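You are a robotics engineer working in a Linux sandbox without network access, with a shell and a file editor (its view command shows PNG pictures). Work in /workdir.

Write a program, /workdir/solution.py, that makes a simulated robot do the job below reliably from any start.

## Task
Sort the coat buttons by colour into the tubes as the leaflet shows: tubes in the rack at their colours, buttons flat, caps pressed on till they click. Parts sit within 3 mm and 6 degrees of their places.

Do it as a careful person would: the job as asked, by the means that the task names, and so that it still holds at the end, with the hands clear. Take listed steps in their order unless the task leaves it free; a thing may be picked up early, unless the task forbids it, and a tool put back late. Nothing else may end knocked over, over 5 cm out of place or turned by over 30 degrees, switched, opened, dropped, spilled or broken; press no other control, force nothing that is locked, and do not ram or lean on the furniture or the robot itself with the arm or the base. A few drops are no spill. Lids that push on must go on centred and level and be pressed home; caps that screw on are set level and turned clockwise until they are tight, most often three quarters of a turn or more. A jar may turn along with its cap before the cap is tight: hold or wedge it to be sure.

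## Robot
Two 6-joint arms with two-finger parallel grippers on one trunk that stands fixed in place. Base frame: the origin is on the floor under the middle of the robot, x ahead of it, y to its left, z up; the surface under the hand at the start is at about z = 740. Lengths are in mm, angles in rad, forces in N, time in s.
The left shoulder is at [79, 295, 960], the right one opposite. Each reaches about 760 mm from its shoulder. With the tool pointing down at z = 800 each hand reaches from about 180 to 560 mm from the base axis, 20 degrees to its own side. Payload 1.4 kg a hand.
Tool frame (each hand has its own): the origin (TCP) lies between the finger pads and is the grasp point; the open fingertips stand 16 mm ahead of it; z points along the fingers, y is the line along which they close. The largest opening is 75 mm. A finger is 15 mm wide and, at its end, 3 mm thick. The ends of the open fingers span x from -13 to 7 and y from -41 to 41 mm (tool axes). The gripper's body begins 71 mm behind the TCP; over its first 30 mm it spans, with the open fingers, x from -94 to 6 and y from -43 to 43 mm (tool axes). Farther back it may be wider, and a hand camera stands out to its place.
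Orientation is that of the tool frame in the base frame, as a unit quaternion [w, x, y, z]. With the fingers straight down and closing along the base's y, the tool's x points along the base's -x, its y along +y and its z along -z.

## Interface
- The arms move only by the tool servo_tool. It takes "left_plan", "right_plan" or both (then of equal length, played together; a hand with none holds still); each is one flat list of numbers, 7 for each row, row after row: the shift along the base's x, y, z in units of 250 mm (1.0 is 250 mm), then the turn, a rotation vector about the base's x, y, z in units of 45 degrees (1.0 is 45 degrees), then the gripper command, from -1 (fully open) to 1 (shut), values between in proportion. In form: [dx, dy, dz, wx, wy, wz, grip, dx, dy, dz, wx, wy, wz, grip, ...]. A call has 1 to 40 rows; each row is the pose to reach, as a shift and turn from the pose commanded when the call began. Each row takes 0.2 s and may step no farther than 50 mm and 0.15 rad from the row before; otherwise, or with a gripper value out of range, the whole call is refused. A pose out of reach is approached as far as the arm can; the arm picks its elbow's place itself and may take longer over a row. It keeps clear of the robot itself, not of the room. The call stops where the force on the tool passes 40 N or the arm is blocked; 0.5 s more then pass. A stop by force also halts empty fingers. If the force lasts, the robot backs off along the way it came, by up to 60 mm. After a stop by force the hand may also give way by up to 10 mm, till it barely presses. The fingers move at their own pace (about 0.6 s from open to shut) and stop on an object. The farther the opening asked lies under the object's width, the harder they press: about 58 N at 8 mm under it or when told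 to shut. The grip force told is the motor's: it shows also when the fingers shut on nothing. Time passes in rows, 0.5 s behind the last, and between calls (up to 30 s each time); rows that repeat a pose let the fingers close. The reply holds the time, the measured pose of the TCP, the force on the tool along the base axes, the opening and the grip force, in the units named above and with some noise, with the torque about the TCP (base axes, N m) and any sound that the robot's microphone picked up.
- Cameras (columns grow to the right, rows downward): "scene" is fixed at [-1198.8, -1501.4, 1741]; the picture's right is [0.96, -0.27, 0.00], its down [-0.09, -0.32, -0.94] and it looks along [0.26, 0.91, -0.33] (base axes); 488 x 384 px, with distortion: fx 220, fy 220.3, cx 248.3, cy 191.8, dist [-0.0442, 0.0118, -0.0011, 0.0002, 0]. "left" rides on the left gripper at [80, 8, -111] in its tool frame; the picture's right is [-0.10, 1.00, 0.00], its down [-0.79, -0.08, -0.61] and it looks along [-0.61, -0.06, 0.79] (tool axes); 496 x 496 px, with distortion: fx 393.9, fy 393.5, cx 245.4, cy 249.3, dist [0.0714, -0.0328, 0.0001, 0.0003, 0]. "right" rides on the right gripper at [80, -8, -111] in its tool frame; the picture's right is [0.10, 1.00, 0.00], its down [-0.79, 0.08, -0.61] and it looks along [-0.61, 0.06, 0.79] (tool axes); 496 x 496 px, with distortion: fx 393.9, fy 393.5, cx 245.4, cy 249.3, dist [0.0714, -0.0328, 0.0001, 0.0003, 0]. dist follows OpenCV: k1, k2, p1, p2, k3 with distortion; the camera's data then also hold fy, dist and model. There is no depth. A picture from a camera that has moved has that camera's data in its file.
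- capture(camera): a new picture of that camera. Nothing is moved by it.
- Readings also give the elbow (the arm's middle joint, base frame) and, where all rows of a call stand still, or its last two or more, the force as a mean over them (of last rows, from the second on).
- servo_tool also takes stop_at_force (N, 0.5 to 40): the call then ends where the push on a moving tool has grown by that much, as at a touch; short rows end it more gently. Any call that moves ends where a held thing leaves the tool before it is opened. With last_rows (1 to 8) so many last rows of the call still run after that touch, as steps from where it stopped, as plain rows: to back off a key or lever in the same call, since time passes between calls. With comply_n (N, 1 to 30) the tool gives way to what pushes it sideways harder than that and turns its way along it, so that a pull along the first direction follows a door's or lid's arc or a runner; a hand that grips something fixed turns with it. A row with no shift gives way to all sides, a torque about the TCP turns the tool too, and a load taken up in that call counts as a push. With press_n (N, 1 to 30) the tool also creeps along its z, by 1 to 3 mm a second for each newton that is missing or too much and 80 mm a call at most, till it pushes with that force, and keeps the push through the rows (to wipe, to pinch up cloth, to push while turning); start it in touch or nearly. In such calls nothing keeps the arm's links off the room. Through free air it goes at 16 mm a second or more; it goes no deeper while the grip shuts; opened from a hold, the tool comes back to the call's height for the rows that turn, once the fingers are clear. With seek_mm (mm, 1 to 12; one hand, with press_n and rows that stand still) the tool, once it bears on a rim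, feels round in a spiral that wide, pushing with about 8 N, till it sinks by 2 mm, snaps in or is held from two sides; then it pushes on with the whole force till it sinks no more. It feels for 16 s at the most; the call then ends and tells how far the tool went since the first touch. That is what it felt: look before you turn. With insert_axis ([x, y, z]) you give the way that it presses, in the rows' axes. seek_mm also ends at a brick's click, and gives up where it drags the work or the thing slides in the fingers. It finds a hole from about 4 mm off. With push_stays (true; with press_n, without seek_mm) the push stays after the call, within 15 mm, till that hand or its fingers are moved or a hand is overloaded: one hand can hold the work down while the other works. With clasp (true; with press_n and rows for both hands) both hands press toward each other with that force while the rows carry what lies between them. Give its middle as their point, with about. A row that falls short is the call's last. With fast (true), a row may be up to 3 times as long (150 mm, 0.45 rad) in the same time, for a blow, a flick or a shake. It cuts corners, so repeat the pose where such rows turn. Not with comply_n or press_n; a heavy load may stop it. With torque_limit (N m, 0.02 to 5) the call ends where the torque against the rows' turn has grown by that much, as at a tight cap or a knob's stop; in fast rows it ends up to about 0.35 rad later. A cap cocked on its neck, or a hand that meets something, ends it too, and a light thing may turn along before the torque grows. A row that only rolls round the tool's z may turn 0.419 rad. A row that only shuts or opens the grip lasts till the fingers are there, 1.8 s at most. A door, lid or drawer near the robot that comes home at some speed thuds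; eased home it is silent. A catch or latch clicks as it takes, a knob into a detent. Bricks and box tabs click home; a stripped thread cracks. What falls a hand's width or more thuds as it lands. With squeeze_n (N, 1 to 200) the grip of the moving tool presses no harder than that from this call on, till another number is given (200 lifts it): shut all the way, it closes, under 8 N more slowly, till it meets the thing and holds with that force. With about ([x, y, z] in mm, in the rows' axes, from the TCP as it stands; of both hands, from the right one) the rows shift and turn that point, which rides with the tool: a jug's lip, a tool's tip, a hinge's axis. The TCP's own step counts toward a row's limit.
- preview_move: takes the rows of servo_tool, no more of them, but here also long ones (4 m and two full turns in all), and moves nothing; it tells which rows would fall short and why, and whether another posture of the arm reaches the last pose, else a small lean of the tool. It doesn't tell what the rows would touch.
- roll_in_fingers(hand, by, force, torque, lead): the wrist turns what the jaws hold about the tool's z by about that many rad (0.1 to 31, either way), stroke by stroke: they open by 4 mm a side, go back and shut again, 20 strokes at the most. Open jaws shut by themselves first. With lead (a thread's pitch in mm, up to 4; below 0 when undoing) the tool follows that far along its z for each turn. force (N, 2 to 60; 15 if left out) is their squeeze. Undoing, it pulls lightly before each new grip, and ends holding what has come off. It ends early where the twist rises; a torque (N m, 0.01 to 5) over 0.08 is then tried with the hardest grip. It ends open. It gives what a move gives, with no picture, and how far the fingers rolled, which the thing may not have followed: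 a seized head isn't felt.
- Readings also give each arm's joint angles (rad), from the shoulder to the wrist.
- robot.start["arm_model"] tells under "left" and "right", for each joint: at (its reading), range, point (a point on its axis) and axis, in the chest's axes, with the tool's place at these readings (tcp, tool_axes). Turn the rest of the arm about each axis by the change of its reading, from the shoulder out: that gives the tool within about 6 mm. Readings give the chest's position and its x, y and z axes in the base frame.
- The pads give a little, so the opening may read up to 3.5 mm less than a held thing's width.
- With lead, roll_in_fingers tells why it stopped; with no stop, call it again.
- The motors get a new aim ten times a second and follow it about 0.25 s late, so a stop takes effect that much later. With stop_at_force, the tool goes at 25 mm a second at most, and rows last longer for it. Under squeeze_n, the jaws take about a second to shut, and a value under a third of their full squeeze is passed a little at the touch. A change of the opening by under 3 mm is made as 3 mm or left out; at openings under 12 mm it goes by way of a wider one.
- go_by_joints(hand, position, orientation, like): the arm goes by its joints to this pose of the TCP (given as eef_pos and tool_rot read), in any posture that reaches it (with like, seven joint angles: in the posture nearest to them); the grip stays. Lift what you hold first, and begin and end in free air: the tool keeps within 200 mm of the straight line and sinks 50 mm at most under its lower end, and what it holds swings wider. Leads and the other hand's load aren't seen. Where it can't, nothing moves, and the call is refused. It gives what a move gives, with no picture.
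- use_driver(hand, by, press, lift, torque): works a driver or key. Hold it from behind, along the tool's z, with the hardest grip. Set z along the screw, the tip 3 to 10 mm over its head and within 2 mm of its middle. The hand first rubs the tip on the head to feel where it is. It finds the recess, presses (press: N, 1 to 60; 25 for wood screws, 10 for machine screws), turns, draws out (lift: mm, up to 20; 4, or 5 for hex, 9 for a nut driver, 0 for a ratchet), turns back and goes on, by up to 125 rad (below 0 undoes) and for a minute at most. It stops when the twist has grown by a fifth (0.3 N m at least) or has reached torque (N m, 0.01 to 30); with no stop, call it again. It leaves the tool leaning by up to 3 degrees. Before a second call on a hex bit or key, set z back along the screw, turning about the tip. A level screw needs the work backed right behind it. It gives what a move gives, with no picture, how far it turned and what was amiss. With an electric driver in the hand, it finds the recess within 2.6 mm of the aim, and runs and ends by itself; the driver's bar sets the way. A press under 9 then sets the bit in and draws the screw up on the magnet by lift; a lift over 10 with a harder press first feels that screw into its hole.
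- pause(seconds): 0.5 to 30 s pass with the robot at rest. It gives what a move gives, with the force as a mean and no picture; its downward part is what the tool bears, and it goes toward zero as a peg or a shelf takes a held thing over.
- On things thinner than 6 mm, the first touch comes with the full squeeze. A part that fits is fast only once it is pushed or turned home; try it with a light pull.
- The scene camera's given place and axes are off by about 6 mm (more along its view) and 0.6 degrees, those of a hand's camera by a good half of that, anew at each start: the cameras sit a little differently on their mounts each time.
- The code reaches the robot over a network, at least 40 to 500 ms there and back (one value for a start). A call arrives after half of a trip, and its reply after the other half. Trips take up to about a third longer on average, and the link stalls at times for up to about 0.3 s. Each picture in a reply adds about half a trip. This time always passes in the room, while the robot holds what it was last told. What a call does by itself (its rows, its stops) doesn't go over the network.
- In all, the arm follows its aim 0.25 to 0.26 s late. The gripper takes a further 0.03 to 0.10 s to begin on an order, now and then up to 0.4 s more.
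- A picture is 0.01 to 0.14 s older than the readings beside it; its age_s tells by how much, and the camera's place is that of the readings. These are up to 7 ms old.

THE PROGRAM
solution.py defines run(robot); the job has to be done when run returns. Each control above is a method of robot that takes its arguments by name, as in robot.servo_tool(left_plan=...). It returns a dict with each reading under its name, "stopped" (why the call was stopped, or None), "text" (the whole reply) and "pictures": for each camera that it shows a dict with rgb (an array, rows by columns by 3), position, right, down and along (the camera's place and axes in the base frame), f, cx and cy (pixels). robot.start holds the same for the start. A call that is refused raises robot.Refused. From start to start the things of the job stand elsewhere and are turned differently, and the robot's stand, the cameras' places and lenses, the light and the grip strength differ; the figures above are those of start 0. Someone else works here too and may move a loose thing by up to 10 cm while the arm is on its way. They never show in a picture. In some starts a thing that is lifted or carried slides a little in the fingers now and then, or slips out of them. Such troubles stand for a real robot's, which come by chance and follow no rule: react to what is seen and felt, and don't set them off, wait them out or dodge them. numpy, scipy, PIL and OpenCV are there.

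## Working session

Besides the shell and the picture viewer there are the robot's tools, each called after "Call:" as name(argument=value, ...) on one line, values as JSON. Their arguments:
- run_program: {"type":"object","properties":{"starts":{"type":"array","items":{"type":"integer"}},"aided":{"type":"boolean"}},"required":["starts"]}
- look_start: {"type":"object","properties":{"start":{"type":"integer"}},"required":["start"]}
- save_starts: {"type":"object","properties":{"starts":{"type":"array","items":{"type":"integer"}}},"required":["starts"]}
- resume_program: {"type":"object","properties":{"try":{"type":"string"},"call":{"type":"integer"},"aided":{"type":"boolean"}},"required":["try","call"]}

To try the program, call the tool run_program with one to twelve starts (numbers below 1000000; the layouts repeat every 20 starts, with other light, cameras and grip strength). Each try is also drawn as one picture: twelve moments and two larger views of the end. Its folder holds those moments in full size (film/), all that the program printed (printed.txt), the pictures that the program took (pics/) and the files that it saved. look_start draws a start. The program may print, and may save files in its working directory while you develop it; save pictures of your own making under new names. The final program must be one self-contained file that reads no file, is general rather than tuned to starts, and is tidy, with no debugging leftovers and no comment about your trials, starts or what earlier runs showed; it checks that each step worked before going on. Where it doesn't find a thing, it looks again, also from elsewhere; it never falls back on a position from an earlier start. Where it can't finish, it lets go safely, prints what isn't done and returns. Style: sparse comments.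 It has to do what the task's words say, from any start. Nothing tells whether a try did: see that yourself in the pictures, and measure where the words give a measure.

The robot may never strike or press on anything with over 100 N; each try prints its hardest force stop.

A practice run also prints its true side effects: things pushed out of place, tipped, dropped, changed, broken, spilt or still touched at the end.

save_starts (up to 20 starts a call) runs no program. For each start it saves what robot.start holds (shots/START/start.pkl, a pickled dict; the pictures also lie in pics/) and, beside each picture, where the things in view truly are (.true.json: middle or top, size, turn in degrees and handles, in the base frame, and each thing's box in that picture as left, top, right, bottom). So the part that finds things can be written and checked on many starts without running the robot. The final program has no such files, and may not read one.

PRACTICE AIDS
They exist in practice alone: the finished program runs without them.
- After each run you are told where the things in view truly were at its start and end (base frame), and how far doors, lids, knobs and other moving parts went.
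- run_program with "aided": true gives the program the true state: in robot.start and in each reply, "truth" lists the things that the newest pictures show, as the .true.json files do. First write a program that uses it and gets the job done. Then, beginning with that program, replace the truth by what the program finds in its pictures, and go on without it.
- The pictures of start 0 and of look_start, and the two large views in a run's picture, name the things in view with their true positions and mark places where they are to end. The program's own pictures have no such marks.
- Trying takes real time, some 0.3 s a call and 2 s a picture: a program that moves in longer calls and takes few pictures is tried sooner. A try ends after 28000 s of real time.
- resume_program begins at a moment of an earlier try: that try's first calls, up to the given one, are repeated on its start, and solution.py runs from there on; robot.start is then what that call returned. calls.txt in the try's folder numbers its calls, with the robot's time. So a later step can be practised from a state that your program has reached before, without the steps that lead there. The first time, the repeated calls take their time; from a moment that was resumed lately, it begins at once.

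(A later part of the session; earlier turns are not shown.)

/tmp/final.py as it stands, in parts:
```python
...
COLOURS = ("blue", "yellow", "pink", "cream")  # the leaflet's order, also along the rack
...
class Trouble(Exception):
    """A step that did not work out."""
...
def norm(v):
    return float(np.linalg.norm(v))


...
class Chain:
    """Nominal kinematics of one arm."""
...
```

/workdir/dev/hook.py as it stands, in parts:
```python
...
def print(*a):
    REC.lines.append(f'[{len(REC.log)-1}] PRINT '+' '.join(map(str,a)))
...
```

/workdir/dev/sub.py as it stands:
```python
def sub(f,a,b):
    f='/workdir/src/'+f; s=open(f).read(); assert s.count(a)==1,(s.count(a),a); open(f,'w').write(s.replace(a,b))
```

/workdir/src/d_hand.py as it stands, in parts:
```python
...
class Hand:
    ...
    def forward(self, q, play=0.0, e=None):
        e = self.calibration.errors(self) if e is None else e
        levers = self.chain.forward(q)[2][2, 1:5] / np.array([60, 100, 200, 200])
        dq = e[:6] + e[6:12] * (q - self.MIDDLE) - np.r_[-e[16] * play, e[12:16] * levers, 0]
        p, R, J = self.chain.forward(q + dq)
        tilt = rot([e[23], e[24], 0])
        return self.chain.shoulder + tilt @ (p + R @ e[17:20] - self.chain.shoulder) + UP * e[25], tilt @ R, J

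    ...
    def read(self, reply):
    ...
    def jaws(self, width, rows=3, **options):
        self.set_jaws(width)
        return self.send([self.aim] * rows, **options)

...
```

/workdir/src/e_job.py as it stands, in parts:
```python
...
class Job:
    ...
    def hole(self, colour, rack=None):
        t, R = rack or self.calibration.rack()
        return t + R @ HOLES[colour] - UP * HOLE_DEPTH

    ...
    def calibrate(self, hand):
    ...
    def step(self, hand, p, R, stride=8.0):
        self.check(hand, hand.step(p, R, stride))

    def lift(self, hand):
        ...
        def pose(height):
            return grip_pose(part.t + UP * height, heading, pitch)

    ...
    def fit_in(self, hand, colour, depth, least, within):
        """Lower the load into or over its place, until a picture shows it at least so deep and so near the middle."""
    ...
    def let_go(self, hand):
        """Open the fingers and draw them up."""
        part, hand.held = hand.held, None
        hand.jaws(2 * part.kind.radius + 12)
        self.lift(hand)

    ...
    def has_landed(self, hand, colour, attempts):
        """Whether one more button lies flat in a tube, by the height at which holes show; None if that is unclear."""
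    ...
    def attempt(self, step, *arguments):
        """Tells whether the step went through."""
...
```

```bash
cd /workdir; sed -n 420,840p src/e_job.py; cat dev/hook.py dev/mk.sh
```

```text
        p, R = hand.pose()
        hand.gripped, hand.source = (part.t - p) @ R * [1, 0, 1], part.t
        hand.held = Part(kind, colour, hand.gripped, R.T @ rot(UP * heading))
        return True

    def pick(self, kind, colour, goal):
        """Take a part. One that would need the fingers to lean far is handed on by way of the table."""
        for part in self.candidates(kind, colour):
            plan = self.plan(part, goal)
            pitch = plan[2] if plan else np.inf
            legs = pitch > 0.5 and [self.easiest(t + UP * kind.grip_height) for t in (part.t, goal)]
            if legs and pitch > 0.1 + max(least for _, least in legs):
                spot = self.free_spot(legs)
                relay = spot is not None and self.plan(part, spot)
                dbg('print', text=f'relay {np.degrees(pitch):.0f} {spot}')  #dbg
                if relay and relay[2] < pitch - 0.1:
                    if not self.take(part, colour, *relay):
                        continue
                    part = self.put_down(relay[0], spot)
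                    plan = self.plan(part, goal)
            if plan is None:
                dbg('print', text=f'no plan {part} {part.t}')  #dbg
                self.loose.remove(part)
            elif self.take(part, colour, *plan):
                return plan[0]
        if kind is TUBE and any(self.stand_up(tube) for tube in islice(self.fallen_tubes(colour), 3)):
            raise Trouble(f"the {colour} tube had fallen over")
        raise Trouble(f"no loose {colour} {kind.name} is to be seen within reach")

    # Setting a part down

    def see_held_button(self, hand, view):
        """Note how far a button has rolled along the fingers' ends; its height in them is known from the touch."""
        held, (p, R) = hand.held, view.tool
        t = locate_button(view, p + R @ hand.gripped, R @ held.R, reach=(9, 1))
        if t is not None:
            held.t = (t - p) @ R
            colour = colour_of(view, BUTTON, t, R @ held.R)
            if colour and not held.may_be(colour):
                held.colour = colour
                raise Trouble(f"the fingers took a {colour} button that lay under the one wanted")
        dbg('print', text=f'  held {(held.t - hand.gripped) @ held.R}')  #dbg

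    def see_held(self, hand, view):
        """Note where a tube or cap is in the fingers; it may have slid or turned."""
        held, (p, R) = hand.held, view.tool
        axes, pads = np.kron(np.eye(2), R @ held.R), np.array([3.0, 0, 13])

        def fit(slide, turn, sigmas, start):
            turned = rot([0, turn, 0])
            t = p + R @ (pads + turned @ (hand.gripped - pads)) - UP * slide
            return Fit(view, held.kind.edges, t,
                       R @ turned @ held.R, axes @ spread(*sigmas) @ axes.T, start, faint=0.55)

        best = fit(0, 0, (1.2, 0.5, 1.2, 0.01, 0.012, 0.01), 3.5)
        dbg('print', text=f'  held {((best.t - p) @ R - hand.gripped) @ held.R} tilt {np.degrees(best.x[3:] @ R)[1]:.1f} share {best.share:.2f} seen {best.seen:.2f} w {hand.width}')  #dbg
        if best.share < 0.75:
            moved = max((fit(slide, turn, (3, 0.7, 3, 0.03, 0.15, 0.01), 7)
                         for slide in (0, 4) for turn in (0, -0.2, 0.2)), key=lambda f: f.count)
            dbg('print', text=f'  wide {((moved.t - p) @ R - hand.gripped) @ held.R} tilt {np.degrees(rotvec(R.T @ moved.R @ held.R.T))} share {moved.share:.2f} n {best.count} {moved.count}')  #dbg
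            if moved.count > 1.3 * best.count and moved.share > 0.6:
                best, hand.gripped, held.R = moved, (moved.t - p) @ R, R.T @ moved.R
        if best.share > 0.5:
            held.t = (best.t - p) @ R

    def see_tube(self, hand, view, colour, rack):
        return Fit(view, seated_tube_edges, self.hole(colour, rack), rack[1], spread(0.7, 0.7, 0.4, 0.015, 0.015, 0.001),
                   start=2.5, free=view.without(self.load_hulls(hand, view), 2))

    def level_pitch(self, hand):
        up = hand.held.R[:, 2]
        return np.arctan2(-up[0], -up[2])

    def aim(self, hand, colour):
        """Look at the load and its place; gives the middle of the hole's or tube's mouth, or None."""
        view = hand.look()
        rack = self.see_rack(hand, view)
        if rack is None:
            return None
        (self.see_held_button if hand.held.kind is BUTTON else self.see_held)(hand, view)
        mouth = self.hole(colour, rack) + UP * HOLE_DEPTH
        if hand.held.kind is not TUBE:
            fit = self.see_tube(hand, view, colour, rack)
            dbg('print', text=f'  tube {fit.x[:3] @ rot(UP * heading_of(view.tool[1]))} tilt {np.degrees(fit.x[3:5])} share {fit.share:.2f} seen {fit.seen:.2f}') if fit.share < 0.75 or norm(fit.x[:2]) > 1 else None  #dbg
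            mouth = fit.t + fit.R[:, 2] * TUBE.height
        dbg('aim', rel=view.tool[0] + view.tool[1] @ hand.held.t - mouth, heading=heading_of(view.tool[1]), pitch=pitch_of(view.tool[1]), kind=hand.held.kind.name, colour=colour, hole=self.hole(colour), truth=REC.truth)  #dbg
        dbg('print', text=f'  aim off {(view.tool[0] + view.tool[1] @ hand.held.t - mouth) @ rot(UP * heading_of(view.tool[1]))}')  #dbg
        return mouth

    def bring(self, hand, colour):
        """Carry the load to just above its place; gives the mouth's middle and the attitude that has the load level."""
        for _ in range(4):
            top, pitch = self.hole(colour) + UP * TUBE.height, self.level_pitch(hand)
            self.lift(hand)
            heading = self.heading_to(hand, top - UP * 14 * (hand.held.kind is TUBE), pitch, elbow=0.4)
            if heading is None:
                raise Trouble(f"the {hand.held} can't be set down level as it is held")
            R = attitude(heading, pitch)
            self.travel(hand, top + UP * 25 - R @ hand.held.t, R)
            mouth = self.aim(hand, colour)
            if mouth is not None and abs(self.level_pitch(hand) - pitch) < hand.held.kind.tilt:
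                self.come_down(hand, mouth + UP * 8 - R @ hand.held.t, R, within=2.0, height=3.0)
                mouth = self.aim(hand, colour)
            if mouth is None:
                self.find_rack(hand)
            elif abs(self.level_pitch(hand) - pitch) < hand.held.kind.tilt:
                return mouth, R
        raise Trouble(f"the place for the {hand.held} is not to be seen")

    def fit_in(self, hand, colour, depth, least, within):
        """Lower the load into or over its place, until a picture shows it at least so deep and so near the middle."""
        mouth = None
        # Leaning fingers that come to rest on a tube's rim slide ahead on it.
        drift = np.clip(5 * (self.level_pitch(hand) - 0.27), 0, 1.2) * (hand.held.kind is BUTTON)
        for attempt in range(7):
            if mouth is None:
                mouth, R = self.bring(hand, colour)
            ahead = rot(UP * heading_of(R))[:, 0]
            self.sink(hand, mouth - drift * ahead - R @ hand.held.t, R, depth, within=0.7, newtons=1.5 + 0.3 * attempt)
            hand.relax()
            mouth = self.aim(hand, colour)
            if mouth is None or abs(self.level_pitch(hand) - pitch_of(R)) > hand.held.kind.tilt:
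                mouth = None
                continue
            p = mouth - R @ hand.held.t
            miss = hand.miss(p, R)
            if -miss[2] > least and norm(miss[:2]) < np.clip(0.9 - 0.55 * miss[2], 0.9, within) + 0.1 * attempt:
                return
            dbg('print', text='  NOT IN')  #dbg
            drift = np.clip(drift + 0.3 * np.clip(miss @ ahead, -2, 2), -1.2, 2)
            for _ in range(4):
                if hand.miss(p, R)[2] < 3:
                    self.step(hand, p + miss * [1, 1, 0] + UP * 5, R)
        raise Trouble(f"the {hand.held} does not go into its place")

    def let_go(self, hand):
        """Open the fingers and draw them up."""
        part, hand.held = hand.held, None
        hand.jaws(2 * part.kind.radius + 12)
        self.lift(hand)

    def set_down(self, hand, spot, R):
        """Lower the load on to the table in this attitude and let go; gives where its foot came to be."""
        p = spot - R @ hand.held.t
        self.travel(hand, p + UP * 35, R)
        self.come_down(hand, p + UP * 10, R, within=4.0, height=4.0)
        miss = self.sink(hand, p, R, depth=12, within=5.0, newtons=2.0)
        hand.relax()
        self.let_go(hand)
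        return spot + miss * [1, 1, 0]

    def attitude_near(self, hand, t, pitch, **options):
        """An attitude in which the fingers can come down to the point t, with about this pitch."""
        self.lift(hand)
        for other in sorted([pitch] + self.PITCHES, key=lambda other: abs(other - pitch)):
            heading = self.heading_to(hand, t, other, **options)
            if heading is not None:
                return attitude(heading, other)
        raise Trouble(f"a place is out of the {hand.name} hand's reach")

    def put_down(self, hand, spot, swings=SWINGS):
        """Stand the load on the table, as level as the arm allows; gives it as a loose part."""
        held = hand.held
        R = self.attitude_near(hand, spot + UP * held.kind.grip_height, self.level_pitch(hand), elbow=0.35, swings=swings)
        part = Part(held.kind, held.colour, self.set_down(hand, spot, R), rot(UP * yaw_of(R @ held.R)))
        part.sure, part.sightings = True, 2
        self.loose.insert(0, part)
        return part

    # A tube that has fallen over

    def fallen_tubes(self, colour):
        for hand in self.hands[::-1]:
            for x, y, z, heading, pitch in self.SURVEY:
                view = self.look_over(hand, x, y, z, heading, pitch)
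                upright = [part.t for part in self.loose if part.kind is TUBE and part.sightings > 1]
                for tube in find_fallen_tubes(view, colour, view.p + rot(UP * hand.side * heading) @ [220, 0, 0], 230):
                    if not self.over_rack(tube.t, 5) and all(norm((tube.t - t)[:2]) > 20 for t in upright):
                        yield tube

    def plan_fallen(self, tube):
        """A grip across the tube: with the fingers leaning back and its mouth ahead if it can be, else any."""
        middle = tube.t + UP * FALLEN.grip_height
        for pitch, turn in [(self.BACK, 0)] + [(pitch, turn) for pitch in self.PITCHES for turn in (0, np.pi)]:
            for hand in self.nearest_first(middle):
                swing = wrap(yaw_of(tube.R) + turn - hand.bearing(middle))
                heading = self.heading_to(hand, middle, pitch, elbow=0.5, swings=[swing]) if abs(swing) < 2 else None
                if heading is not None:
                    return hand, heading, pitch
        return None

    def stand_up(self, tube):
        """Tip a fallen tube on to its foot by swinging the fingers forward; if need be, move and turn it first."""
        self.loose = [part for part in self.loose if part.kind is not FALLEN] + [tube]
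        for _ in range(5):
            plan = tube in self.loose and self.plan_fallen(tube)
            if not plan:
                break
            hand, heading, pitch = plan
            spot = self.free_spot([(hand, self.BACK), (hand, self.FORWARD)], height=15, elbow=0.5)
            spot = tube.t if spot is None else spot
            dbg('print', text=f'stand up {tube.t} yaw {np.degrees(yaw_of(tube.R)):.0f} spot {spot}')  #dbg
            if not self.take(tube, tube.colour, *plan):
                continue
            self.lift(hand)
            turn = np.pi * (np.cos(yaw_of(tube.R) - heading) < 0)
            hand.held.R = hand.held.R @ rot(UP * turn)
            heading = self.heading_to(hand, spot + UP * 15, self.FORWARD, elbow=0.35)
            if not turn and pitch <= self.BACK and heading is not None:
                hand.held.t = hand.held.t - hand.held.R[:, 0] * TUBE.height / 2
                self.set_down(hand, spot, attitude(heading, self.FORWARD))
                return True
            ways = self.approaches(hand, spot + UP * FALLEN.grip_height, self.BACK, elbow=0.55)
            swings = [wrap(way[0] + turn - hand.bearing(spot)) for way in ways]
            tube = self.put_down(hand, spot, [swing for swing in swings if abs(swing) < 1.9] + self.SWINGS[::-1])
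        return False

    # The steps

    def inspect(self, hand, colour, attempt):
        """A view of a tube's place and the rack's pose in it: from where the hand is, then from elsewhere."""
        if attempt:
            view = self.view_from(hand, self.hole(colour) + UP * 20, 190, 0.4, swing=0.5 * (-1) ** attempt)
        else:
            view = hand.look()
        rack = view and self.see_rack(hand, view)
        if view and not rack:
            self.find_rack(hand)
        return view, rack

    def put_tube(self, colour):
        hand = self.pick(TUBE, colour, self.hole(colour))
        self.fit_in(hand, colour, depth=7, least=3, within=2.5)
        self.let_go(hand)
        self.in_rack[colour] = 0
        for attempt in range(3):
            view, rack = self.inspect(hand, colour, attempt)
            fit = rack and self.see_tube(hand, view, colour, rack)
            dbg('print', text=fit and f'  check {fit.x[:3]} tilt {np.degrees(fit.x[3:5])} share {fit.share:.2f}')  #dbg
            dbg('truth', near=self.hole(colour))  #dbg
            if fit and fit.share > 0.55:
                return
        del self.in_rack[colour]
        raise Trouble(f"the {colour} tube does not stand in its hole")

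    def has_landed(self, hand, colour, attempts):
        """Whether one more button lies flat in a tube, by the height at which holes show; None if that is unclear."""
        before = self.in_rack[colour]
        for attempt in attempts:
            view, rack = self.inspect(hand, colour, attempt)
            if rack:
                floor = self.see_tube(hand, view, colour, rack).t + UP * TUBE_FLOOR
                old, new = (find_holes(view, floor + UP * BUTTON.height * k)[0] * (k >= 0) for k in (before - 1, before))
                dbg('print', text=f'  count {before + 1} {np.array([old, new]) * 100} attempt {attempt}')  #dbg
                dbg('truth', near=self.hole(colour))  #dbg
                if new > max(0.09, old * (1.2 if attempt else 0.7)):
                    return True
                if attempt and old > max(0.12, 1.5 * new):
                    return False
        return None

    def stir(self, hand, colour, reach):
        """Move the shut fingertips round in a tube's mouth, so that a button that stands on its edge falls flat."""
        top, middle = self.hole(colour) + UP * TUBE.height, np.array([-2.5, 0, 5.5])
        R = self.attitude_near(hand, top - UP * 10, 0.3, elbow=0.55)
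        self.travel(hand, top + UP * 35 - R @ middle, R)
        _, rack = self.inspect(hand, colour, 0)
        if not rack:
            return
        p = self.hole(colour, rack) + UP * TUBE.height - R @ middle
        hand.jaws(0, rows=5, squeeze_n=20)
        self.come_down(hand, p + UP * 14, R, within=1.5, height=2.5)
        miss = self.sink(hand, p, R, depth=0, within=1.5, newtons=1.5)
        for ahead, aside in ((0, 1.4), (1, 0), (0, -1.4), (-1, 0), (0, 0)):
            shift = rot(UP * heading_of(R)) @ [reach * ahead, reach * aside, max(0, miss[2] - 1)]
            for _ in range(3):
                if norm(hand.miss(p + shift, R)) > 1.2:
                    self.step(hand, p + shift, R)
            dbg('print', text=f'  stir {hand.miss(p, R) @ rot(UP * heading_of(R))} touch {hand.touch():.1f}')  #dbg
        hand.relax()
        self.lift(hand)
        hand.jaws(40)

    def put_button(self, colour):
        hand = self.pick(BUTTON, colour, self.hole(colour) + UP * TUBE.height)
        try:
            self.fit_in(hand, colour, depth=4, least=-1.5, within=1.7)
            self.let_go(hand)
        except Trouble as trouble:
            if hand.held:
                raise
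            print(f"Trouble: {trouble}")
        over_tube = norm((hand.pose()[0] - self.hole(colour))[:2]) < 30
        landed = self.has_landed(hand, colour, range(4))
        for reach in (4.0, 5.0, 5.5):
            if landed is None and over_tube:
                self.attempt(self.stir, hand, colour, reach)
                landed = self.has_landed(hand, colour, range(4))
        if not landed:
            raise Trouble(f"a {colour} button is not to be seen lying flat in its tube")
        self.in_rack[colour] += 1

    def put_cap(self, colour):
        hand = self.pick(CAP, colour, self.hole(colour) + UP * (TUBE.height - CAP_DEPTH))
        hand.heard = ""
        self.fit_in(hand, colour, depth=6, least=3.5, within=4.0)
        self.let_go(hand)
        self.capped.add(colour)
        if "snap" in hand.heard:
            self.clicked.add(colour)

    def press_approach(self, top):
        for pitch in np.arange(0.16, 0.9, 0.04):
            for hand in self.nearest_first(top):
                for heading, high, low in self.approaches(hand, top, pitch, elbow=0.55, below=0):
                    self.make_way_for(hand)
                    push = rot(UP * heading) @ [min(0.3, 1.5 * (pitch - 0.16)), 0, -1]
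                    if hand.can_follow([high, low, low + hand.yielding(low, 30 * push)]):
                        return hand, attitude(heading, pitch), push
        raise Trouble("a cap is out of reach")

    def press_cap(self, colour):
        hand, R, push = self.press_approach(self.hole(colour) + UP * (TUBE.height - CAP_DEPTH + CAP.height))
        dbg('print', text=f'press {colour} {hand.name} pitch {np.degrees(pitch_of(R)):.0f}')  #dbg
        hand.set_jaws(60)
        self.travel(hand, self.hole(colour) + UP * (TUBE.height + 35) - R @ TIP, R)
        view, rack = self.inspect(hand, colour, 0)
        if not rack:
            raise Trouble("the rack is not where it was")
        fit = Fit(view, CAP.edges, self.hole(colour, rack) + UP * (TUBE.height - CAP_DEPTH), np.eye(3),
                  spread(1.5, 1.5, 1.5, 0.06, 0.06, 0.001), start=5, faint=0.55)
        dbg('print', text=f'  cap {fit.x[:3] @ rot(UP * heading_of(R))} tilt {np.degrees(fit.x[3:5])} share {fit.share:.2f}')  #dbg
        if fit.share < 0.45 or norm(fit.x[:3]) > 2.8 or norm(fit.x[3:5]) > 0.07:
            raise Trouble(f"the {colour} cap does not sit level on its tube")
        p = fit.t + UP * CAP.height - R @ TIP
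        hand.jaws(0, rows=5, squeeze_n=20)
        self.come_down(hand, p + UP * 6, R, within=2.0, height=3.0)
        miss = self.sink(hand, p, R, depth=5, within=2.0, newtons=2.0)
        if abs(miss[2]) > 5 or norm(miss[:2]) > 4:
            hand.relax()
            raise Trouble(f"the {colour} cap was not felt at its place")
        q, start, hand.heard = hand.q, hand.pose()[0], ""
        for newtons in range(8, min(38, 31 + 2 * self.failures[self.press_cap, colour]), 2):
            stopped = hand.drive([q + hand.yielding(q, newtons * push)], stride=10.0)
            ahead, aside, sunk = (hand.pose()[0] - start) @ rot(UP * heading_of(R))
            dbg('print', text=f'    {newtons} {ahead:.1f} {aside:.1f} {sunk:.1f} F {hand.force @ rot(UP * heading_of(R))}')  #dbg
            if stopped or "snap" in hand.heard or not -9 < ahead < 3.5 or abs(aside) > 3.5:
                break
        hand.q_goal = q
        hand.drive([q], stride=15.0)
        self.lift(hand)
        if "snap" not in hand.heard:
            raise Trouble(f"the {colour} cap did not click")
        self.clicked.add(colour)

    def open_steps(self, patience):
        """What is still to do, in the leaflet's order; a step is listed once the steps it needs are done."""
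        tubes = [(self.put_tube, c) for c in COLOURS if c not in self.in_rack]
        buttons = [(self.put_button, c) for c in COLOURS if self.in_rack.get(c, 9) < BUTTON_COUNT[c]]
        caps = [(self.press_cap if c in self.capped else self.put_cap, c) for c in COLOURS
                if self.in_rack.get(c, 0) >= BUTTON_COUNT[c] and c not in self.clicked]
        return [step for step in tubes + buttons + caps if self.failures[step] < patience]

    def put_aside(self, hand):
        spot = self.free_spot([(hand, max(0, self.level_pitch(hand)))])
        self.put_down(hand, hand.source if spot is None else spot)

    def lower_in_place(self, hand):
        hand.relax()
        p, R = hand.pose()
        self.sink(hand, p, R, depth=60, within=8.0, newtons=2.0)
        self.sink(hand, hand.pose()[0], R, depth=60, within=8.0, newtons=2.0)

    def empty_hands(self):
        """Put what is held on a bare spot, else back where it was taken, else on whatever is below it."""
        for hand in self.hands:
            for way, *arguments in ((self.put_aside,), (self.put_down, hand.source), (self.lower_in_place,)):
                if hand.held:
                    self.attempt(way, hand, *arguments)
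            if hand.held:
                self.let_go(hand)

    def attempt(self, step, *arguments):
        """Tells whether the step went through."""
        try:
            step(*arguments)
            return True
        except (Trouble, self.robot.Refused) as trouble:
            print(f"Trouble: {trouble}")
            return False

    def prepare(self):
        for hand in self.hands:
            if not hand.calibrated:
                self.calibrate(hand)

    def take_step(self, step, colour):
        self.empty_hands()
        step(colour)

    def report(self):
        missing = [f"the {c} tube is not in the rack" for c in COLOURS if c not in self.in_rack]
        missing += [f"the {c} tube has {self.in_rack.get(c, 0)} of its {n} buttons" for c, n in BUTTON_COUNT.items()
                    if self.in_rack.get(c, 0) != n]
        missing += [f"the {c} cap has not clicked" for c in COLOURS if c not in self.clicked]
        print("Not done: " + "; ".join(missing + self.doubts) if missing or self.doubts else "Done.")

    def run(self):
        ready = any(self.attempt(self.prepare) for _ in range(3))
        for patience in (5, 7):
            while ready and self.open_steps(patience):
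                step = self.open_steps(patience)[0]
                self.failures[step] = 0 if self.attempt(self.take_step, *step) else self.failures[step] + 1
        self.attempt(self.empty_hands)
        self.attempt(self.look_over, self.left, 300, 130, 1020, -0.6, 0.15)
        self.report()


def run(robot):
    Job(robot).run()


import pickle as _pickle, os as _os
class _Rec:
    def __init__(s,robot):
        s._r=robot; s.start=robot.start; s.Refused=robot.Refused; s.log=[('start',{},robot.start)]; s.notes=[]; s.truth=robot.start.get('truth'); s.t=0; s.lines=[]; s.pics=0
    def __getattr__(s,name):
        f=getattr(s._r,name)
        def g(**kw):
            o=f(**kw); s.log.append((name,kw,o)); s.truth=o.get('truth',s.truth); s.t=o.get('t',s.t)
            if o.get('stopped'): s.lines.append(f'[{len(s.log)-1}] STOP {o["stopped"]}')
            for l in o['text'].split('\n'):
                if l.startswith('heard'): s.lines.append(f'[{len(s.log)-1}] HEARD {l}')
            return o
        return g
    def note(s,**kw): kw['call']=len(s.log)-1; s.notes.append(kw)
    def save(s):
        _pickle.dump((s.log,s.notes),open('log.pkl','wb')); open('dbg.txt','w').write('\n'.join(s.lines)+'\n')
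def dbg(what,**kw):
    out=lambda t:REC.lines.append(f'[{len(REC.log)-1}] {t}')
    if what=='print': out(kw['text'])
    elif what=='view':
        h,v=kw['hand'],kw['view']
        REC.note(tag='view',p=v.p,R=v.R,tool=v.tool,hand=h.name,w=h.width,white=h.white,free=np.packbits(v.free),rack=h.calibration.rack(),q=v.q,play=v.play,
                 held=h.held and (h.held.kind.name,h.held.colour,h.held.t.copy(),h.held.R.copy()))
    elif what=='path':
        P=np.array(kw['path']); REC.note(tag='path',**kw)
        if kw['name']=='sink': out('    sink '+' '.join(f'{r[2]:.1f}' for r in P)+f' | xy {P[-1,:2]} worst {np.abs(P[P[:,2]<1][:,:2]).max(0,initial=0)} N {P[-1,3]:.1f}')
        elif len(P)>9 or P[:,1].min()<-4 or P[:,2].max()>4.5: out(f'    down n {len(P)} low {P[:,1].min():.1f} end {P[-1]} maxN {P[:,2].max():.1f}')
    elif what=='slip': out(f"SLIP at {kw['hand'].pose()[0]}")
    elif what=='truth':
        out('  TRUTH '+'; '.join(f"{t['name'].split()[-1]} {' '.join(str(int(c)) for c in t['centre'])} t{t['tilt']}" for t in (REC.truth or []) if norm(np.array(t['centre'])[:2]-kw['near'][:2])<32 and 'rack' not in t['name']))
    else:
        REC.note(tag=what,**kw)
        if what=='rack' and (kw['share']<.85 or norm(kw['dt'])>2.5): out(f"  rack n {kw['count']} share {kw['share']:.2f} dt {kw['dt']} dr {kw['dr']}")
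_run=run; _print=print
def print(*a):
    REC.lines.append(f'[{len(REC.log)-1}] PRINT '+' '.join(map(str,a)))
def run(robot):
    global REC
    REC=_Rec(robot); np.set_printoptions(suppress=True,precision=1,linewidth=200,floatmode='fixed')
    try: _run(REC)
    finally: REC.save()
#!/bin/bash
cd /workdir; cat src/a_geom.py src/b_view.py src/c_*.py src/d_hand.py src/e_job.py "$@" dev/hook.py > solution.py; python3 -m py_compile solution.py; date
```

```bash
cd /workdir; grep -n "def put_button" -A24 dev/src_032/e_job.py; ls; ls runs 2>/dev/null | tail -50; cat dev/sub.py dev/sum.py dev/final.py dev/calls.py
```

```text
662:    def put_button(self, colour):
663-        hand = self.pick(BUTTON, colour, self.hole(colour) + UP * TUBE.height)
664-        try:
665-            self.fit_in(hand, colour, depth=4, least=-1.5, within=1.7)
666-        except Trouble:
667-            if hand.held or not self.has_landed(hand, colour, range(1, 4)):
668-                raise
669-        else:
670-            self.let_go(hand)
671-            landed = self.has_landed(hand, colour, range(4))
672-            if landed is False:
673-                raise Trouble(f"a {colour} button did not land in its tube")
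674-            if landed is None:
675-                self.doubts.append(f"a {colour} button was not seen lying flat in its tube")
676-        self.in_rack[colour] += 1
677-
678-    def put_cap(self, colour):
679-        hand = self.pick(CAP, colour, self.hole(colour) + UP * (TUBE.height - CAP_DEPTH))
680-        hand.heard = ""
681-        self.fit_in(hand, colour, depth=6, least=3.5, within=4.0)
682-        self.let_go(hand)
683-        self.capped.add(colour)
684-        if "snap" in hand.heard:
685-            self.clicked.add(colour)
686-
__pycache__
dev
pics
runs
shots
solution.py
src
start0
025_start22
025_start24
025_start25
025_start27
025_start32
025_start33
026_start23
026_start25
026_start26
026_start27
026_start28
026_start29
027_start23
027_start27
027_start29
027_start30
027_start31
027_start34
027_start35
027_start36
028_start29
028_start30
028_start34
028_start36
028_start37
028_start38
029_start23
029_start28
030_start23
030_start25
030_start28
031_start23
031_start25
031_start28
032_start23
032_start28
033_start33
033_start38
033_start39
033_start45
033_start52
033_start56
034_start40
034_start41
034_start42
034_start46
034_start50
034_start53
034_start57
034_start58
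def sub(f,a,b):
    f='/workdir/src/'+f; s=open(f).read(); assert s.count(a)==1,(s.count(a),a); open(f,'w').write(s.replace(a,b))
import sys,glob,pickle,re,numpy as np
for d in sorted(glob.glob(f'/workdir/runs/{sys.argv[1]}_start*'),key=lambda d:int(d.split('start')[-1])):
    try: L=open(d+'/dbg.txt').read().split('\n')
    except: print(d,'no dbg'); continue
    snaps=sum('HEARD' in l and 'snap' in l for l in L)
    bad=[l for l in L if re.search('TRUTH.* t([3-9]|[0-9][0-9]+)(;|$)',l)]
    print(d.split('/')[-1],'picks',sum(' pick ' in l for l in L),'relays',sum(' relay ' in l for l in L),'snaps',snaps,'notin',sum('NOT IN' in l for l in L),'wide',sum(' wide ' in l for l in L),'gone',sum('GONE' in l for l in L),'tilted',len(bad),re.sub(r"(; )?the \w+ cap has not clicked","",L[-2])[:130] if snaps==0 else L[-2][:130])
    out=[re.sub(r'PRINT Trouble: |HEARD ','',l)[:110] for l in L[:-2] if re.search('PRINT|STOP|HEARD|no plan',l) and 'snap' not in l]
    for l in out[:int(sys.argv[2]) if len(sys.argv)>2 else 8]: print('   ',l)
import re,ast,sys,collections
src='\n'.join(open(f'/workdir/src/{f}.py').read().strip('\n')+'\n\n' for f in ('a_geom','b_view','c_parts','d_hand','e_job'))
src='\n'.join(l for l in src.split('\n') if not l.rstrip().endswith('#dbg')).rstrip('\n')+'\n'
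src=re.sub(r'\n{4,}','\n\n\n',src)
assert 'dbg' not in src and 'REC.' not in src
tree=ast.parse(src)
words=collections.Counter(re.findall(r'\w+',src))
names=set()
for n in ast.walk(tree):
    if isinstance(n,(ast.FunctionDef,ast.ClassDef)): names.add(n.name)
    if isinstance(n,ast.Name) and isinstance(n.ctx,ast.Store): names.add(n.id)
loads={n.attr for n in ast.walk(tree) if isinstance(n,ast.Attribute) and isinstance(n.ctx,ast.Load)}
print('once:',[n for n in names if words[n]==1])
print('attrs never read:',{n.attr for n in ast.walk(tree) if isinstance(n,ast.Attribute) and isinstance(n.ctx,ast.Store)}-loads)
for f in ast.walk(tree):
    if isinstance(f,ast.FunctionDef):
        st={n.id for n in ast.walk(f) if isinstance(n,ast.Name) and isinstance(n.ctx,ast.Store)}|{a.arg for a in f.args.args}
        ld={n.id for n in ast.walk(f) if isinstance(n,ast.Name) and isinstance(n.ctx,ast.Load)}
        if st-ld-{'_','self'}: print('unused in',f.name,st-ld-{'_','self'})
print('lines',src.count('\n'),'long',[i+1 for i,l in enumerate(src.split('\n')) if len(l)>120])
open(sys.argv[1] if len(sys.argv)>1 else '/workdir/solution.py','w').write(src)
import pickle,numpy as np,sys
np.set_printoptions(suppress=True,precision=1)
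log,notes=pickle.load(open(f'/workdir/runs/{sys.argv[1]}/log.pkl','rb'))
for i in range(int(sys.argv[2]),int(sys.argv[3])+1):
    n,kw,o=log[i]
    if n!='servo_tool': print(i,n); continue
    h='left' if 'left_plan' in kw else 'right'; pl=kw[h+'_plan']
    print(i,h[0],o[h+'_eef_pos'],o[h+'_width'],len(pl)//7,np.array(pl[-7:-4])*250,'F',o[h+'_contact_force'])
```

```bash
cd /workdir; python3 - <<'E'
import sys; sys.path.insert(0,'dev')
from sub import sub
sub('e_job.py','''        try:
            self.fit_in(hand, colour, depth=4, least=-1.5, within=1.7)
            self.let_go(hand)
        except Trouble as trouble:
            if hand.held:
                raise
            print(f"Trouble: {trouble}")
        over_tube = norm((hand.pose()[0] - self.hole(colour))[:2]) < 30
        landed = self.has_landed(hand, colour, range(4))
        for reach in (4.0, 5.0, 5.5):
            if landed is None and over_tube:
                self.attempt(self.stir, hand, colour, reach)
                landed = self.has_landed(hand, colour, range(4))
        if not landed:
            raise Trouble(f"a {colour} button is not to be seen lying flat in its tube")
        self.in_rack[colour] += 1
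''','''        fitted = self.attempt(self.fit_in, hand, colour, depth=4, least=-1.5, within=1.7)
        over_tube = norm((hand.pose()[0] - self.hole(colour))[:2]) < 30
        if fitted:
            self.let_go(hand)
        landed = not hand.held and self.has_landed(hand, colour, range(0 if fitted else 1, 4))
        for reach in (4.0, 5.0, 5.5):
            if landed is None and over_tube:
                self.attempt(self.stir, hand, colour, reach)
                landed = self.has_landed(hand, colour, range(1, 4))
        if landed is None and fitted:
            self.doubts.append(f"a {colour} button was not seen lying flat in its tube")
        elif not landed:
            raise Trouble(f"the {colour} button is not in its tube")
        self.in_rack[colour] += 1
''')
sub('e_job.py','''    def attempt(self, step, *arguments):
        """Tells whether the step went through."""
        try:
            step(*arguments)''','''    def attempt(self, step, *arguments, **options):
        """Tells whether the step went through."""
        try:
            step(*arguments, **options)''')
E
grep -n -B6 -A8 "t[0-9][0-9][0-9]*\(;\|$\)" runs/034_start58/dbg.txt | cut -c1-170 | head -60; echo; grep -n "TRUTH.* t[0-9][0-9][0-9]*\(;\|$\)" runs/025_start33/dbg.txt runs/026_start27/dbg.txt | cut -c1-200
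```

```text
279-[947]   held [ 0.1 -0.0  0.0]
280-[947]   aim off [-0.3 -0.4  8.7]
281-[954]     sink 8.7 6.4 4.4 2.4 0.1 -0.7 -1.0 -1.5 | xy [ 1.1 -0.4] worst [1.1 0.6] N 3.6
282-[956]   held [-0.3  0.3  0.0]
283-[956]   aim off [ 0.9  0.1 -0.9]
284-[959]   count 1 [-0.0 -0.1] attempt 0
285:[959]   TRUTH tube 414 -154 771 t0; button 412 -149 770 t75
286-[962]   count 1 [-0.0 -2.0] attempt 1
287:[962]   TRUTH tube 414 -154 771 t0; button 412 -149 770 t75
288-[965]   count 1 [-0.0  3.9] attempt 2
289:[965]   TRUTH tube 414 -154 771 t0; button 412 -149 770 t75
290-[969]   count 1 [ 0.0 -2.1] attempt 3
291:[969]   TRUTH tube 414 -154 771 t0; button 412 -149 770 t75
292-[972] pick cream button left pitch 25 swing 0.0
293-[975]   see cream button cream [ 1.9 -4.8  0.0] z 743.9
294-[979]   see cream button cream [-1.5  0.8  0.0] z 743.9
295-[989]     sink 8.9 7.3 4.5 2.9 -0.7 -1.9 -2.6 -2.8 -3.0 -3.1 | xy [2.2 0.2] worst [2.6 1.0] N 3.2
296-[989]   floor -3.1
297-[990]   see cream button cream [ 2.8 -1.0 -0.0] z 740.8
298-[993]   grip miss [-0.5  1.5  0.6] width 26.6
299-[994]   lies x -1.9 z 0.1 clearance 2.5

runs/025_start33/dbg.txt:157:[583]   TRUTH tube 415 -15 771 t0; button 419 -20 770 t82
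runs/025_start33/dbg.txt:159:[586]   TRUTH tube 415 -15 771 t0; button 419 -20 770 t82
runs/025_start33/dbg.txt:161:[589]   TRUTH tube 415 -15 771 t0; button 419 -20 770 t82
runs/025_start33/dbg.txt:178:[627]   TRUTH tube 415 -15 771 t0; button 412 -12 770 t107; button 419 -19 770 t82
runs/025_start33/dbg.txt:180:[630]   TRUTH tube 415 -15 771 t0; button 412 -12 770 t107; button 419 -19 770 t82
runs/025_start33/dbg.txt:182:[633]   TRUTH tube 415 -15 771 t0; button 412 -12 770 t107; button 419 -19 770 t82
runs/025_start33/dbg.txt:200:[684]   TRUTH tube 415 -16 771 t0; button 412 -12 770 t107; button 419 -20 770 t83; button 416 -15 787 t2
runs/025_start33/dbg.txt:202:[687]   TRUTH tube 415 -16 771 t0; button 412 -12 770 t107; button 419 -20 770 t83; button 416 -15 787 t2
runs/025_start33/dbg.txt:204:[690]   TRUTH tube 415 -16 771 t0; button 412 -12 770 t107; button 419 -20 770 t83; button 416 -15 787 t2
runs/026_start27/dbg.txt:245:[729]   TRUTH tube 419 141 771 t0; button 421 137 770 t104
runs/026_start27/dbg.txt:275:[788]   TRUTH tube 419 141 771 t0; button 417 146 770 t95; button 422 138 770 t102
runs/026_start27/dbg.txt:277:[791]   TRUTH tube 419 141 771 t0; button 417 146 770 t95; button 422 138 770 t102
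runs/026_start27/dbg.txt:279:[794]   TRUTH tube 419 141 771 t0; button 417 146 770 t95; button 422 138 770 t102
```

```bash
cd /workdir; cat > dev/mkres.py <<'E'
import pickle,sys,numpy as np
run,body=sys.argv[1],open(sys.argv[2]).read()
log,_=pickle.load(open(f'/workdir/runs/{run}/log.pkl','rb'))
s=log[0][2]
def plain(x):
    if isinstance(x,dict): return {k:plain(v) for k,v in x.items() if k not in('rgb','text','truth')}
    if isinstance(x,np.ndarray): return x.tolist()
    if isinstance(x,(list,tuple)): return [plain(v) for v in x]
    if isinstance(x,np.generic): return x.item()
    return x
open('/workdir/dev/x_res.py','w').write(f'''
START0={plain(s)!r}
def resumed(robot):
    now=robot.start; robot.start=START0
    job=Job(robot)
    if 'left_eef_pos' not in now: now=robot.pause(seconds=0.5)
    for h in job.hands:
        h.q=np.array(now[h.name+'_joint angles'])[Chain.JOINTS]; h.read(now); h.q_aim=h.q_goal=h.q
        h.aim,h.aim_age=h.chain.forward(h.q)[:2],np.inf
        job.lift(h); h.jaws(75)
    return job
'''+body)
E
cat > dev/b_stir.py <<'E'
def run(robot):
    job=resumed(robot)
    hand=getattr(job,HAND)
    job.in_rack={c:0 for c in COLOURS}
    job.calibrate(hand)
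    print('landed',job.has_landed(hand,COL,range(1,3)))
    for reach in (4.0,5.0,5.5):
        job.attempt(job.stir,hand,COL,reach)
        l=job.has_landed(hand,COL,range(1,4))
        print('landed',l)
        if l: break
E
(echo "HAND,COL='right','cream'"; cat dev/b_stir.py) > dev/b1.py; python3 dev/mkres.py 034_start58 dev/b1.py; dev/mk.sh dev/x_res.py; sed -n 955,962p runs/034_start58/calls.txt | cut -c1-150; grep -n "pick" runs/025_start33/dbg.txt | tail -8;  grep -n "pick" runs/026_start27/dbg.txt | sed -n 1,30p
```

```text
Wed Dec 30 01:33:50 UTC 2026
955 1086.0 s servo_tool
956 1086.2 s capture
957 1087.9 s servo_tool
958 1089.2 s servo_tool
959 1089.4 s capture
960 1091.5 s servo_tool
961 1092.4 s servo_tool
962 1092.6 s capture
233:[768] pick yellow button left pitch 0 swing 0.0
235:[773] pick yellow button left pitch 0 swing 0.0
237:[779] pick yellow button left pitch 0 swing 0.0
240:[792] pick cream button left pitch 0 swing 0.0
256:[837] pick blue cap right pitch 9 swing 0.0
278:[889] pick pink cap right pitch 2 swing 0.6
284:[898] pick pink cap right pitch 2 swing -0.6
312:[997] pick cream cap right pitch 2 swing 0.0
7:[68] pick blue tube right pitch 0 swing 0.0
23:[105] pick yellow tube right pitch 0 swing 0.0
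36:[144] pick pink tube right pitch 11 swing 0.0
40:[163] pick pink tube right pitch 11 swing 0.0
53:[198] pick cream tube left pitch 16 swing 0.0
70:[244] pick blue button left pitch 0 swing 0.0
87:[282] pick blue button left pitch 0 swing 0.0
104:[323] pick blue button left pitch 0 swing -0.3
120:[377] pick yellow button left pitch 0 swing 0.0
136:[416] pick yellow button left pitch 0 swing 0.0
153:[460] pick yellow button left pitch 0 swing 0.0
169:[505] pick pink button left pitch 0 swing 0.0
185:[561] pick pink button left pitch 0 swing 0.0
201:[612] pick pink button left pitch 0 swing 0.0
228:[683] pick cream button left pitch 0 swing 0.0
246:[731] pick cream button left pitch 0 swing 0.0
```

Call:
resume_program(try="034_start58", call=958, aided=true)

```text
start 58: the program ran to its end; ended at 1179 s after 75 calls; force stops 0; side effects: none; picture: runs/039_start58/film.png
truly, at the start (base frame, mm): tube rack middle [485.0, -85.0, 752.0], turned -139.0 degrees; blue-banded tube middle [497.0, -357.0, 763.0], turned -112.0 degrees; coat button middle [426.0, 220.0, 747.0], turned -38.0 degrees; coat button middle [511.0, 162.0, 747.0], turned -89.0 degrees; coat button middle [364.0, 113.0, 747.0], turned -90.0 degrees; yellow-banded tube middle [364.0, -303.0, 763.0], turned -112.0 degrees; coat button middle [545.0, 217.0, 747.0], turned -47.0 degrees; coat button middle [395.0, 165.0, 747.0], turned -51.0 degrees; coat button middle [482.0, 105.0, 747.0], turned -11.0 degrees; pink-banded tube middle [564.0, -384.0, 763.0], turned -112.0 degrees; coat button middle [372.0, 224.0, 747.0], turned -37.0 degrees; coat button middle [452.0, 165.0, 747.0], turned -47.0 degrees; coat button middle [535.0, 104.0, 747.0], turned -49.0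 degrees; cream-banded tube middle [430.0, -330.0, 763.0], turned -112.0 degrees; coat button middle [488.0, 219.0, 747.0], turned -71.0 degrees; coat button middle [423.0, 106.0, 747.0], turned -92.0 degrees
truly, at the end (base frame, mm): tube rack middle [485.0, -85.0, 752.0], turned -139.0 degrees; blue-banded tube middle [565.0, -25.0, 771.0], turned -75.0 degrees; coat button middle [565.0, -23.0, 765.0], turned -99.0 degrees; coat button middle [564.0, -25.0, 771.0], turned -123.0 degrees; coat button middle [564.0, -24.0, 759.0], turned -111.0 degrees; yellow-banded tube middle [514.0, -68.0, 771.0], turned -86.0 degrees; coat button middle [514.0, -68.0, 759.0], turned -80.0 degrees; coat button middle [515.0, -68.0, 765.0], turned -81.0 degrees; coat button middle [515.0, -66.0, 771.0], turned -27.0 degrees; pink-banded tube middle [464.0, -111.0, 771.0], turned -70.0 degrees; coat button middle [464.0, -111.0, 759.0], turned -67.0 degrees; coat button middle [464.0, -113.0, 765.0], turned -74.0 degrees; coat button middle [465.0, -112.0, 771.0], turned -73.0 degrees; cream-banded tube middle [413.0, -154.0, 771.0], turned -85.0 degrees; coat button middle [494.0, 217.0, 747.0], turned -71.0 degrees; coat button middle [414.0, -155.0, 759.0], turned -127.0 degrees
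```

```bash
cd /workdir; ls -d runs/03[5-9]* runs/04* 2>/dev/null; cut -c1-170 runs/039_start58/dbg.txt
```

```text
runs/039_start58
[17] mount [-5.3 -1.6  3.6] miss 0.02 n [5, 4]
[21]   rack n 362 share 0.84 dt [481.4 -72.8   1.4] dr [   1.2    4.2 -142.4]
[34]   count 1 [-0.0 -1.6] attempt 1
[34]   TRUTH tube 414 -154 771 t0; button 412 -149 770 t75
[37]   count 1 [-0.0  3.2] attempt 2
[37]   TRUTH tube 414 -154 771 t0; button 412 -149 770 t75
[37] PRINT landed None
[55]     sink 13.3 12.5 12.0 10.0 8.2 6.4 3.8 1.8 0.8 -3.3 | xy [-0.2 -0.1] worst [0.8 0.3] N 1.6
[58]   stir [-0.2  6.6 -1.0] touch -5.2
[60]   stir [ 3.8 -0.3  0.4] touch -1.1
[63]   stir [-0.2 -6.3  0.1] touch -5.1
[65]   stir [-3.8  0.6  0.7] touch -2.2
[68]   stir [0.9 1.2 0.4] touch -0.5
[75]   count 1 [ 0.0 49.0] attempt 1
[75]   TRUTH tube 413 -154 771 t0; button 414 -155 759 t0
[75] PRINT landed True
```

```bash
cd /workdir; grep -n "pick" runs/025_start33/dbg.txt | sed -n 9,14p; sed -n 579,585p runs/025_start33/calls.txt; sed -n 725,731p runs/026_start27/calls.txt; (echo "HAND,COL='left','pink'"; cat dev/b_stir.py) > dev/b1.py; python3 dev/mkres.py 025_start33 dev/b1.py; dev/mk.sh dev/x_res.py
```

```text
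97:[411] pick blue button right pitch 23 swing 0.0
115:[467] pick blue button left pitch 0 swing 0.0
123:[505] pick blue button right pitch 11 swing 0.0
141:[550] pick pink button left pitch 7 swing 0.0
162:[591] pick pink button left pitch 7 swing 0.0
183:[635] pick pink button left pitch 7 swing 0.0
579 609.9 s capture
580 611.4 s servo_tool
581 612.1 s servo_tool
582 613.3 s servo_tool
583 613.4 s capture
584 615.3 s servo_tool
585 616.0 s servo_tool
725 834.1 s capture
726 835.7 s servo_tool
727 836.7 s servo_tool
728 838.1 s servo_tool
729 838.4 s capture
730 839.0 s preview_move
731 839.3 s preview_move
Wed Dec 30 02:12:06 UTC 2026
```

Call:
resume_program(try="025_start33", call=582, aided=true)

```text
start 33: the program ran to its end; ended at 694 s after 75 calls; force stops 0; side effects: none; picture: runs/040_start33/film.png
truly, at the start (base frame, mm): tube rack middle [445.0, -32.0, 752.0], turned 139.0 degrees; blue-banded tube middle [450.0, -328.0, 763.0], turned -115.0 degrees; coat button middle [372.0, 297.0, 747.0], turned -49.0 degrees; coat button middle [446.0, 224.0, 747.0], turned -100.0 degrees; coat button middle [292.0, 203.0, 747.0], turned -101.0 degrees; yellow-banded tube middle [319.0, -267.0, 763.0], turned -115.0 degrees; coat button middle [490.0, 273.0, 747.0], turned -58.0 degrees; coat button middle [332.0, 249.0, 747.0], turned -62.0 degrees; coat button middle [407.0, 174.0, 747.0], turned -21.0 degrees; pink-banded tube middle [515.0, -358.0, 763.0], turned -115.0 degrees; coat button middle [388.0, 238.0, 747.0], turned -58.0 degrees; coat button middle [459.0, 164.0, 747.0], turned -59.0 degrees; cream-banded tube middle [385.0, -297.0, 763.0], turned -115.0 degrees; coat button middle [433.0, 285.0, 747.0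], turned -82.0 degrees; coat button middle [349.0, 186.0, 747.0], turned -103.0 degrees; coat button tray middle [389.0, 237.0, 746.0], turned -104.0 degrees
truly, at the end (base frame, mm): tube rack middle [445.0, -33.0, 752.0], turned 139.0 degrees; blue-banded tube middle [516.0, -102.0, 771.0], turned -87.0 degrees; coat button middle [517.0, -102.0, 771.0], turned -132.0 degrees; coat button middle [517.0, -101.0, 759.0], turned -154.0 degrees; coat button middle [516.0, -103.0, 765.0], turned -140.0 degrees; yellow-banded tube middle [286.0, -292.0, 762.0], turned -29.0 degrees; pink-banded tube middle [415.0, -15.0, 771.0], turned -71.0 degrees; coat button middle [414.0, -15.0, 759.0], turned -153.0 degrees; cream-banded tube middle [367.0, 28.0, 771.0], turned -59.0 degrees; tube cap middle [354.0, -361.0, 751.0], turned -115.0 degrees; tube cap middle [485.0, -422.0, 751.0], turned -115.0 degrees; tube cap middle [287.0, -340.0, 751.0], turned -114.0 degrees; tube cap middle [420.0, -392.0, 751.0], turned -115.0 degrees; coat button tray middle [393.0, 238.0, 746.0], turned -104.0 degrees; leaflet middle [699.0, -13.0, 873.0], turned -91.0 degrees; tube tray middle [402.0, -345.0, 746.0], turned -115.0 degrees
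```

```bash
cd /workdir; cut -c1-170 runs/040_start33/dbg.txt; (echo "HAND,COL='left','cream'"; cat dev/b_stir.py) > dev/b1.py; python3 dev/mkres.py 026_start27 dev/b1.py; dev/mk.sh dev/x_res.py
```

```text
[16] mount [-0.8 -3.1 -4.2] miss 0.03 n [4, 4]
[20]   rack n 406 share 0.86 dt [439.8 -28.7   0.9] dr [  2.4   1.2 141.8]
[33]   count 1 [0.0 3.3] attempt 1
[33]   TRUTH tube 415 -15 771 t0; button 419 -20 770 t82
[36]   count 1 [-0.0  2.9] attempt 2
[36]   TRUTH tube 415 -15 771 t0; button 419 -20 770 t82
[36] PRINT landed None
[53]     sink 14.8 13.1 8.7 8.1 7.1 4.7 3.4 1.5 1.3 1.1 1.2 | xy [ 1.0 -0.2] worst [0.0 0.0] N 3.8
[56]   stir [0.8 2.4 0.9] touch 2.1
[59]   stir [ 4.1  1.4 -0.8] touch -5.4
[62]   stir [-2.3 -6.3 -1.1] touch -2.1
[65]   stir [-5.5 -0.4 -1.4] touch -4.7
[68]   stir [ 0.7  0.6 -0.0] touch -1.8
[75]   count 1 [ 0.0 32.5] attempt 1
[75]   TRUTH tube 415 -15 771 t0; button 414 -15 759 t0
[75] PRINT landed True
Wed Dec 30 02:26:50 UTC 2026
```

Call:
resume_program(try="026_start27", call=728, aided=true)

```text
start 27: the program ran to its end; ended at 935 s after 72 calls; force stops 0; side effects: none; picture: runs/041_start27/film.png
truly, at the start (base frame, mm): tube rack middle [359.0, 63.0, 752.0], turned 49.0 degrees; blue-banded tube middle [396.0, -165.0, 763.0], turned -91.0 degrees; coat button middle [348.0, 392.0, 747.0], turned -40.0 degrees; coat button middle [431.0, 332.0, 747.0], turned -91.0 degrees; coat button middle [283.0, 286.0, 747.0], turned -91.0 degrees; yellow-banded tube middle [252.0, -162.0, 763.0], turned -91.0 degrees; coat button middle [467.0, 387.0, 747.0], turned -48.0 degrees; coat button middle [316.0, 338.0, 747.0], turned -53.0 degrees; coat button middle [401.0, 276.0, 747.0], turned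 -12.0 degrees; pink-banded tube middle [468.0, -166.0, 763.0], turned -91.0 degrees; coat button middle [294.0, 397.0, 747.0], turned -38.0 degrees; coat button middle [373.0, 337.0, 747.0], turned -48.0 degrees; coat button middle [454.0, 274.0, 747.0], turned -50.0 degrees; cream-banded tube middle [324.0, -163.0, 763.0], turned -91.0 degrees; coat button middle [410.0, 390.0, 747.0], turned -72.0 degrees; coat button middle [342.0, 279.0, 747.0], turned -94.0 degrees
truly, at the end (base frame, mm): tube rack middle [359.0, 63.0, 752.0], turned 49.0 degrees; yellow-banded tube middle [332.0, 42.0, 771.0], turned -77.0 degrees; coat button middle [332.0, 43.0, 771.0], turned -104.0 degrees; coat button middle [331.0, 42.0, 759.0], turned -101.0 degrees; coat button middle [332.0, 41.0, 765.0], turned -55.0 degrees; pink-banded tube middle [375.0, 92.0, 771.0], turned -59.0 degrees; coat button middle [375.0, 91.0, 771.0], turned -97.0 degrees; coat button middle [375.0, 91.0, 765.0], turned -86.0 degrees; coat button middle [375.0, 91.0, 759.0], turned -82.0 degrees; cream-banded tube middle [419.0, 142.0, 771.0], turned -63.0 degrees; coat button middle [418.0, 143.0, 759.0], turned 168.0 degrees; tube cap middle [323.0, -234.0, 751.0], turned -91.0 degrees; tube cap middle [467.0, -237.0, 751.0], turned -91.0 degrees; tube cap middle [395.0, -236.0, 751.0], turned -91.0 degrees; coat button tray middle [374.0, 335.0, 746.0], turned -95.0 degrees; leaflet middle [642.0, 90.0, 873.0], turned -90.0 degrees
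```

```bash
cd /workdir; cut -c1-170 runs/041_start27/dbg.txt | tail -12; cat dev/t64.py | head -40; grep -h "grip miss" runs/03[34]_start*/dbg.txt | wc -l; grep -h "lies x" runs/03[34]_start*/dbg.txt | awk '{print $(NF-4),$(NF-2),$NF}' | sort -n -k2 | tail -12
```

```text
[34]   count 1 [-0.0 -1.1] attempt 2
[34]   TRUTH tube 419 141 771 t0; button 421 137 770 t104
[34] PRINT landed None
[51]     sink 15.9 13.7 9.0 8.2 7.2 3.5 2.4 1.9 1.5 1.0 -1.2 | xy [3.0 0.1] worst [3.0 0.5] N 3.7
[54]   stir [1.9 6.5 1.2] touch -5.0
[56]   stir [ 3.6  0.2 -0.1] touch -0.8
[59]   stir [-1.3 -6.4 -0.6] touch -4.7
[62]   stir [-4.3  0.8  0.1] touch -4.3
[65]   stir [0.5 0.7 0.2] touch -0.6
[72]   count 1 [-0.0 43.5] attempt 1
[72]   TRUTH tube 419 142 771 t0; button 418 143 759 t180
[72] PRINT landed True
import sys,re
sys.path.insert(0,'/workdir/dev')
from lib import *
rows=[]
for d in sorted(glob.glob('/workdir/runs/03[34]_start*')):
    run=d.split('/')[-1]
    log,notes=pickle.load(open(f'runs/{run}/log.pkl','rb'))
    paths={n['call']:n['path'] for n in notes if n['tag']=='path' and n['name']=='down'}
    kind=None
    for l in open(d+'/dbg.txt'):
        m=re.search(r'pick \w+ (\w+) (\w+) pitch (-?\d+)',l)
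        if m: kind,hand,pitch=m[1],m[2],int(m[3])
        m=re.match(r'\[(\d+)\]   grip miss \[(.*)\] width ([\d.]+)',l)
        if m and kind=='button':
            c=int(m[1]); P=np.array(paths[c-1]); after=[float(a) for a in m[2].split()]
            rows.append((run[4:],c,pitch,P[:,1],after,float(m[3])))
D=np.array([(r[4][2]-r[3][-1],r[3][-1]-r[3][-2] if len(r[3])>1 else 0) for r in rows])
print(len(D),'creep pct',np.percentile(D[:,0],[0,2,10,50,90,98,100]))
for r,d in zip(rows,D):
    if abs(d[0])>0.7 or r[5]<26: print(*r[:3],r[3][-5:],r[4],r[5])
306
-6.5 0.4 0.9
-0.3 0.5 3.5
-2.4 0.5 2.5
-4.2 0.5 1.5
-4.6 0.5 3.7
-3.2 0.7 3.9
-3.6 0.9 2.6
-2.2 1.1 3.2
-3.6 1.3 3.0
-1.3 1.4 3.8
-1.9 1.5 3.6
-4.9 1.9 3.0
```

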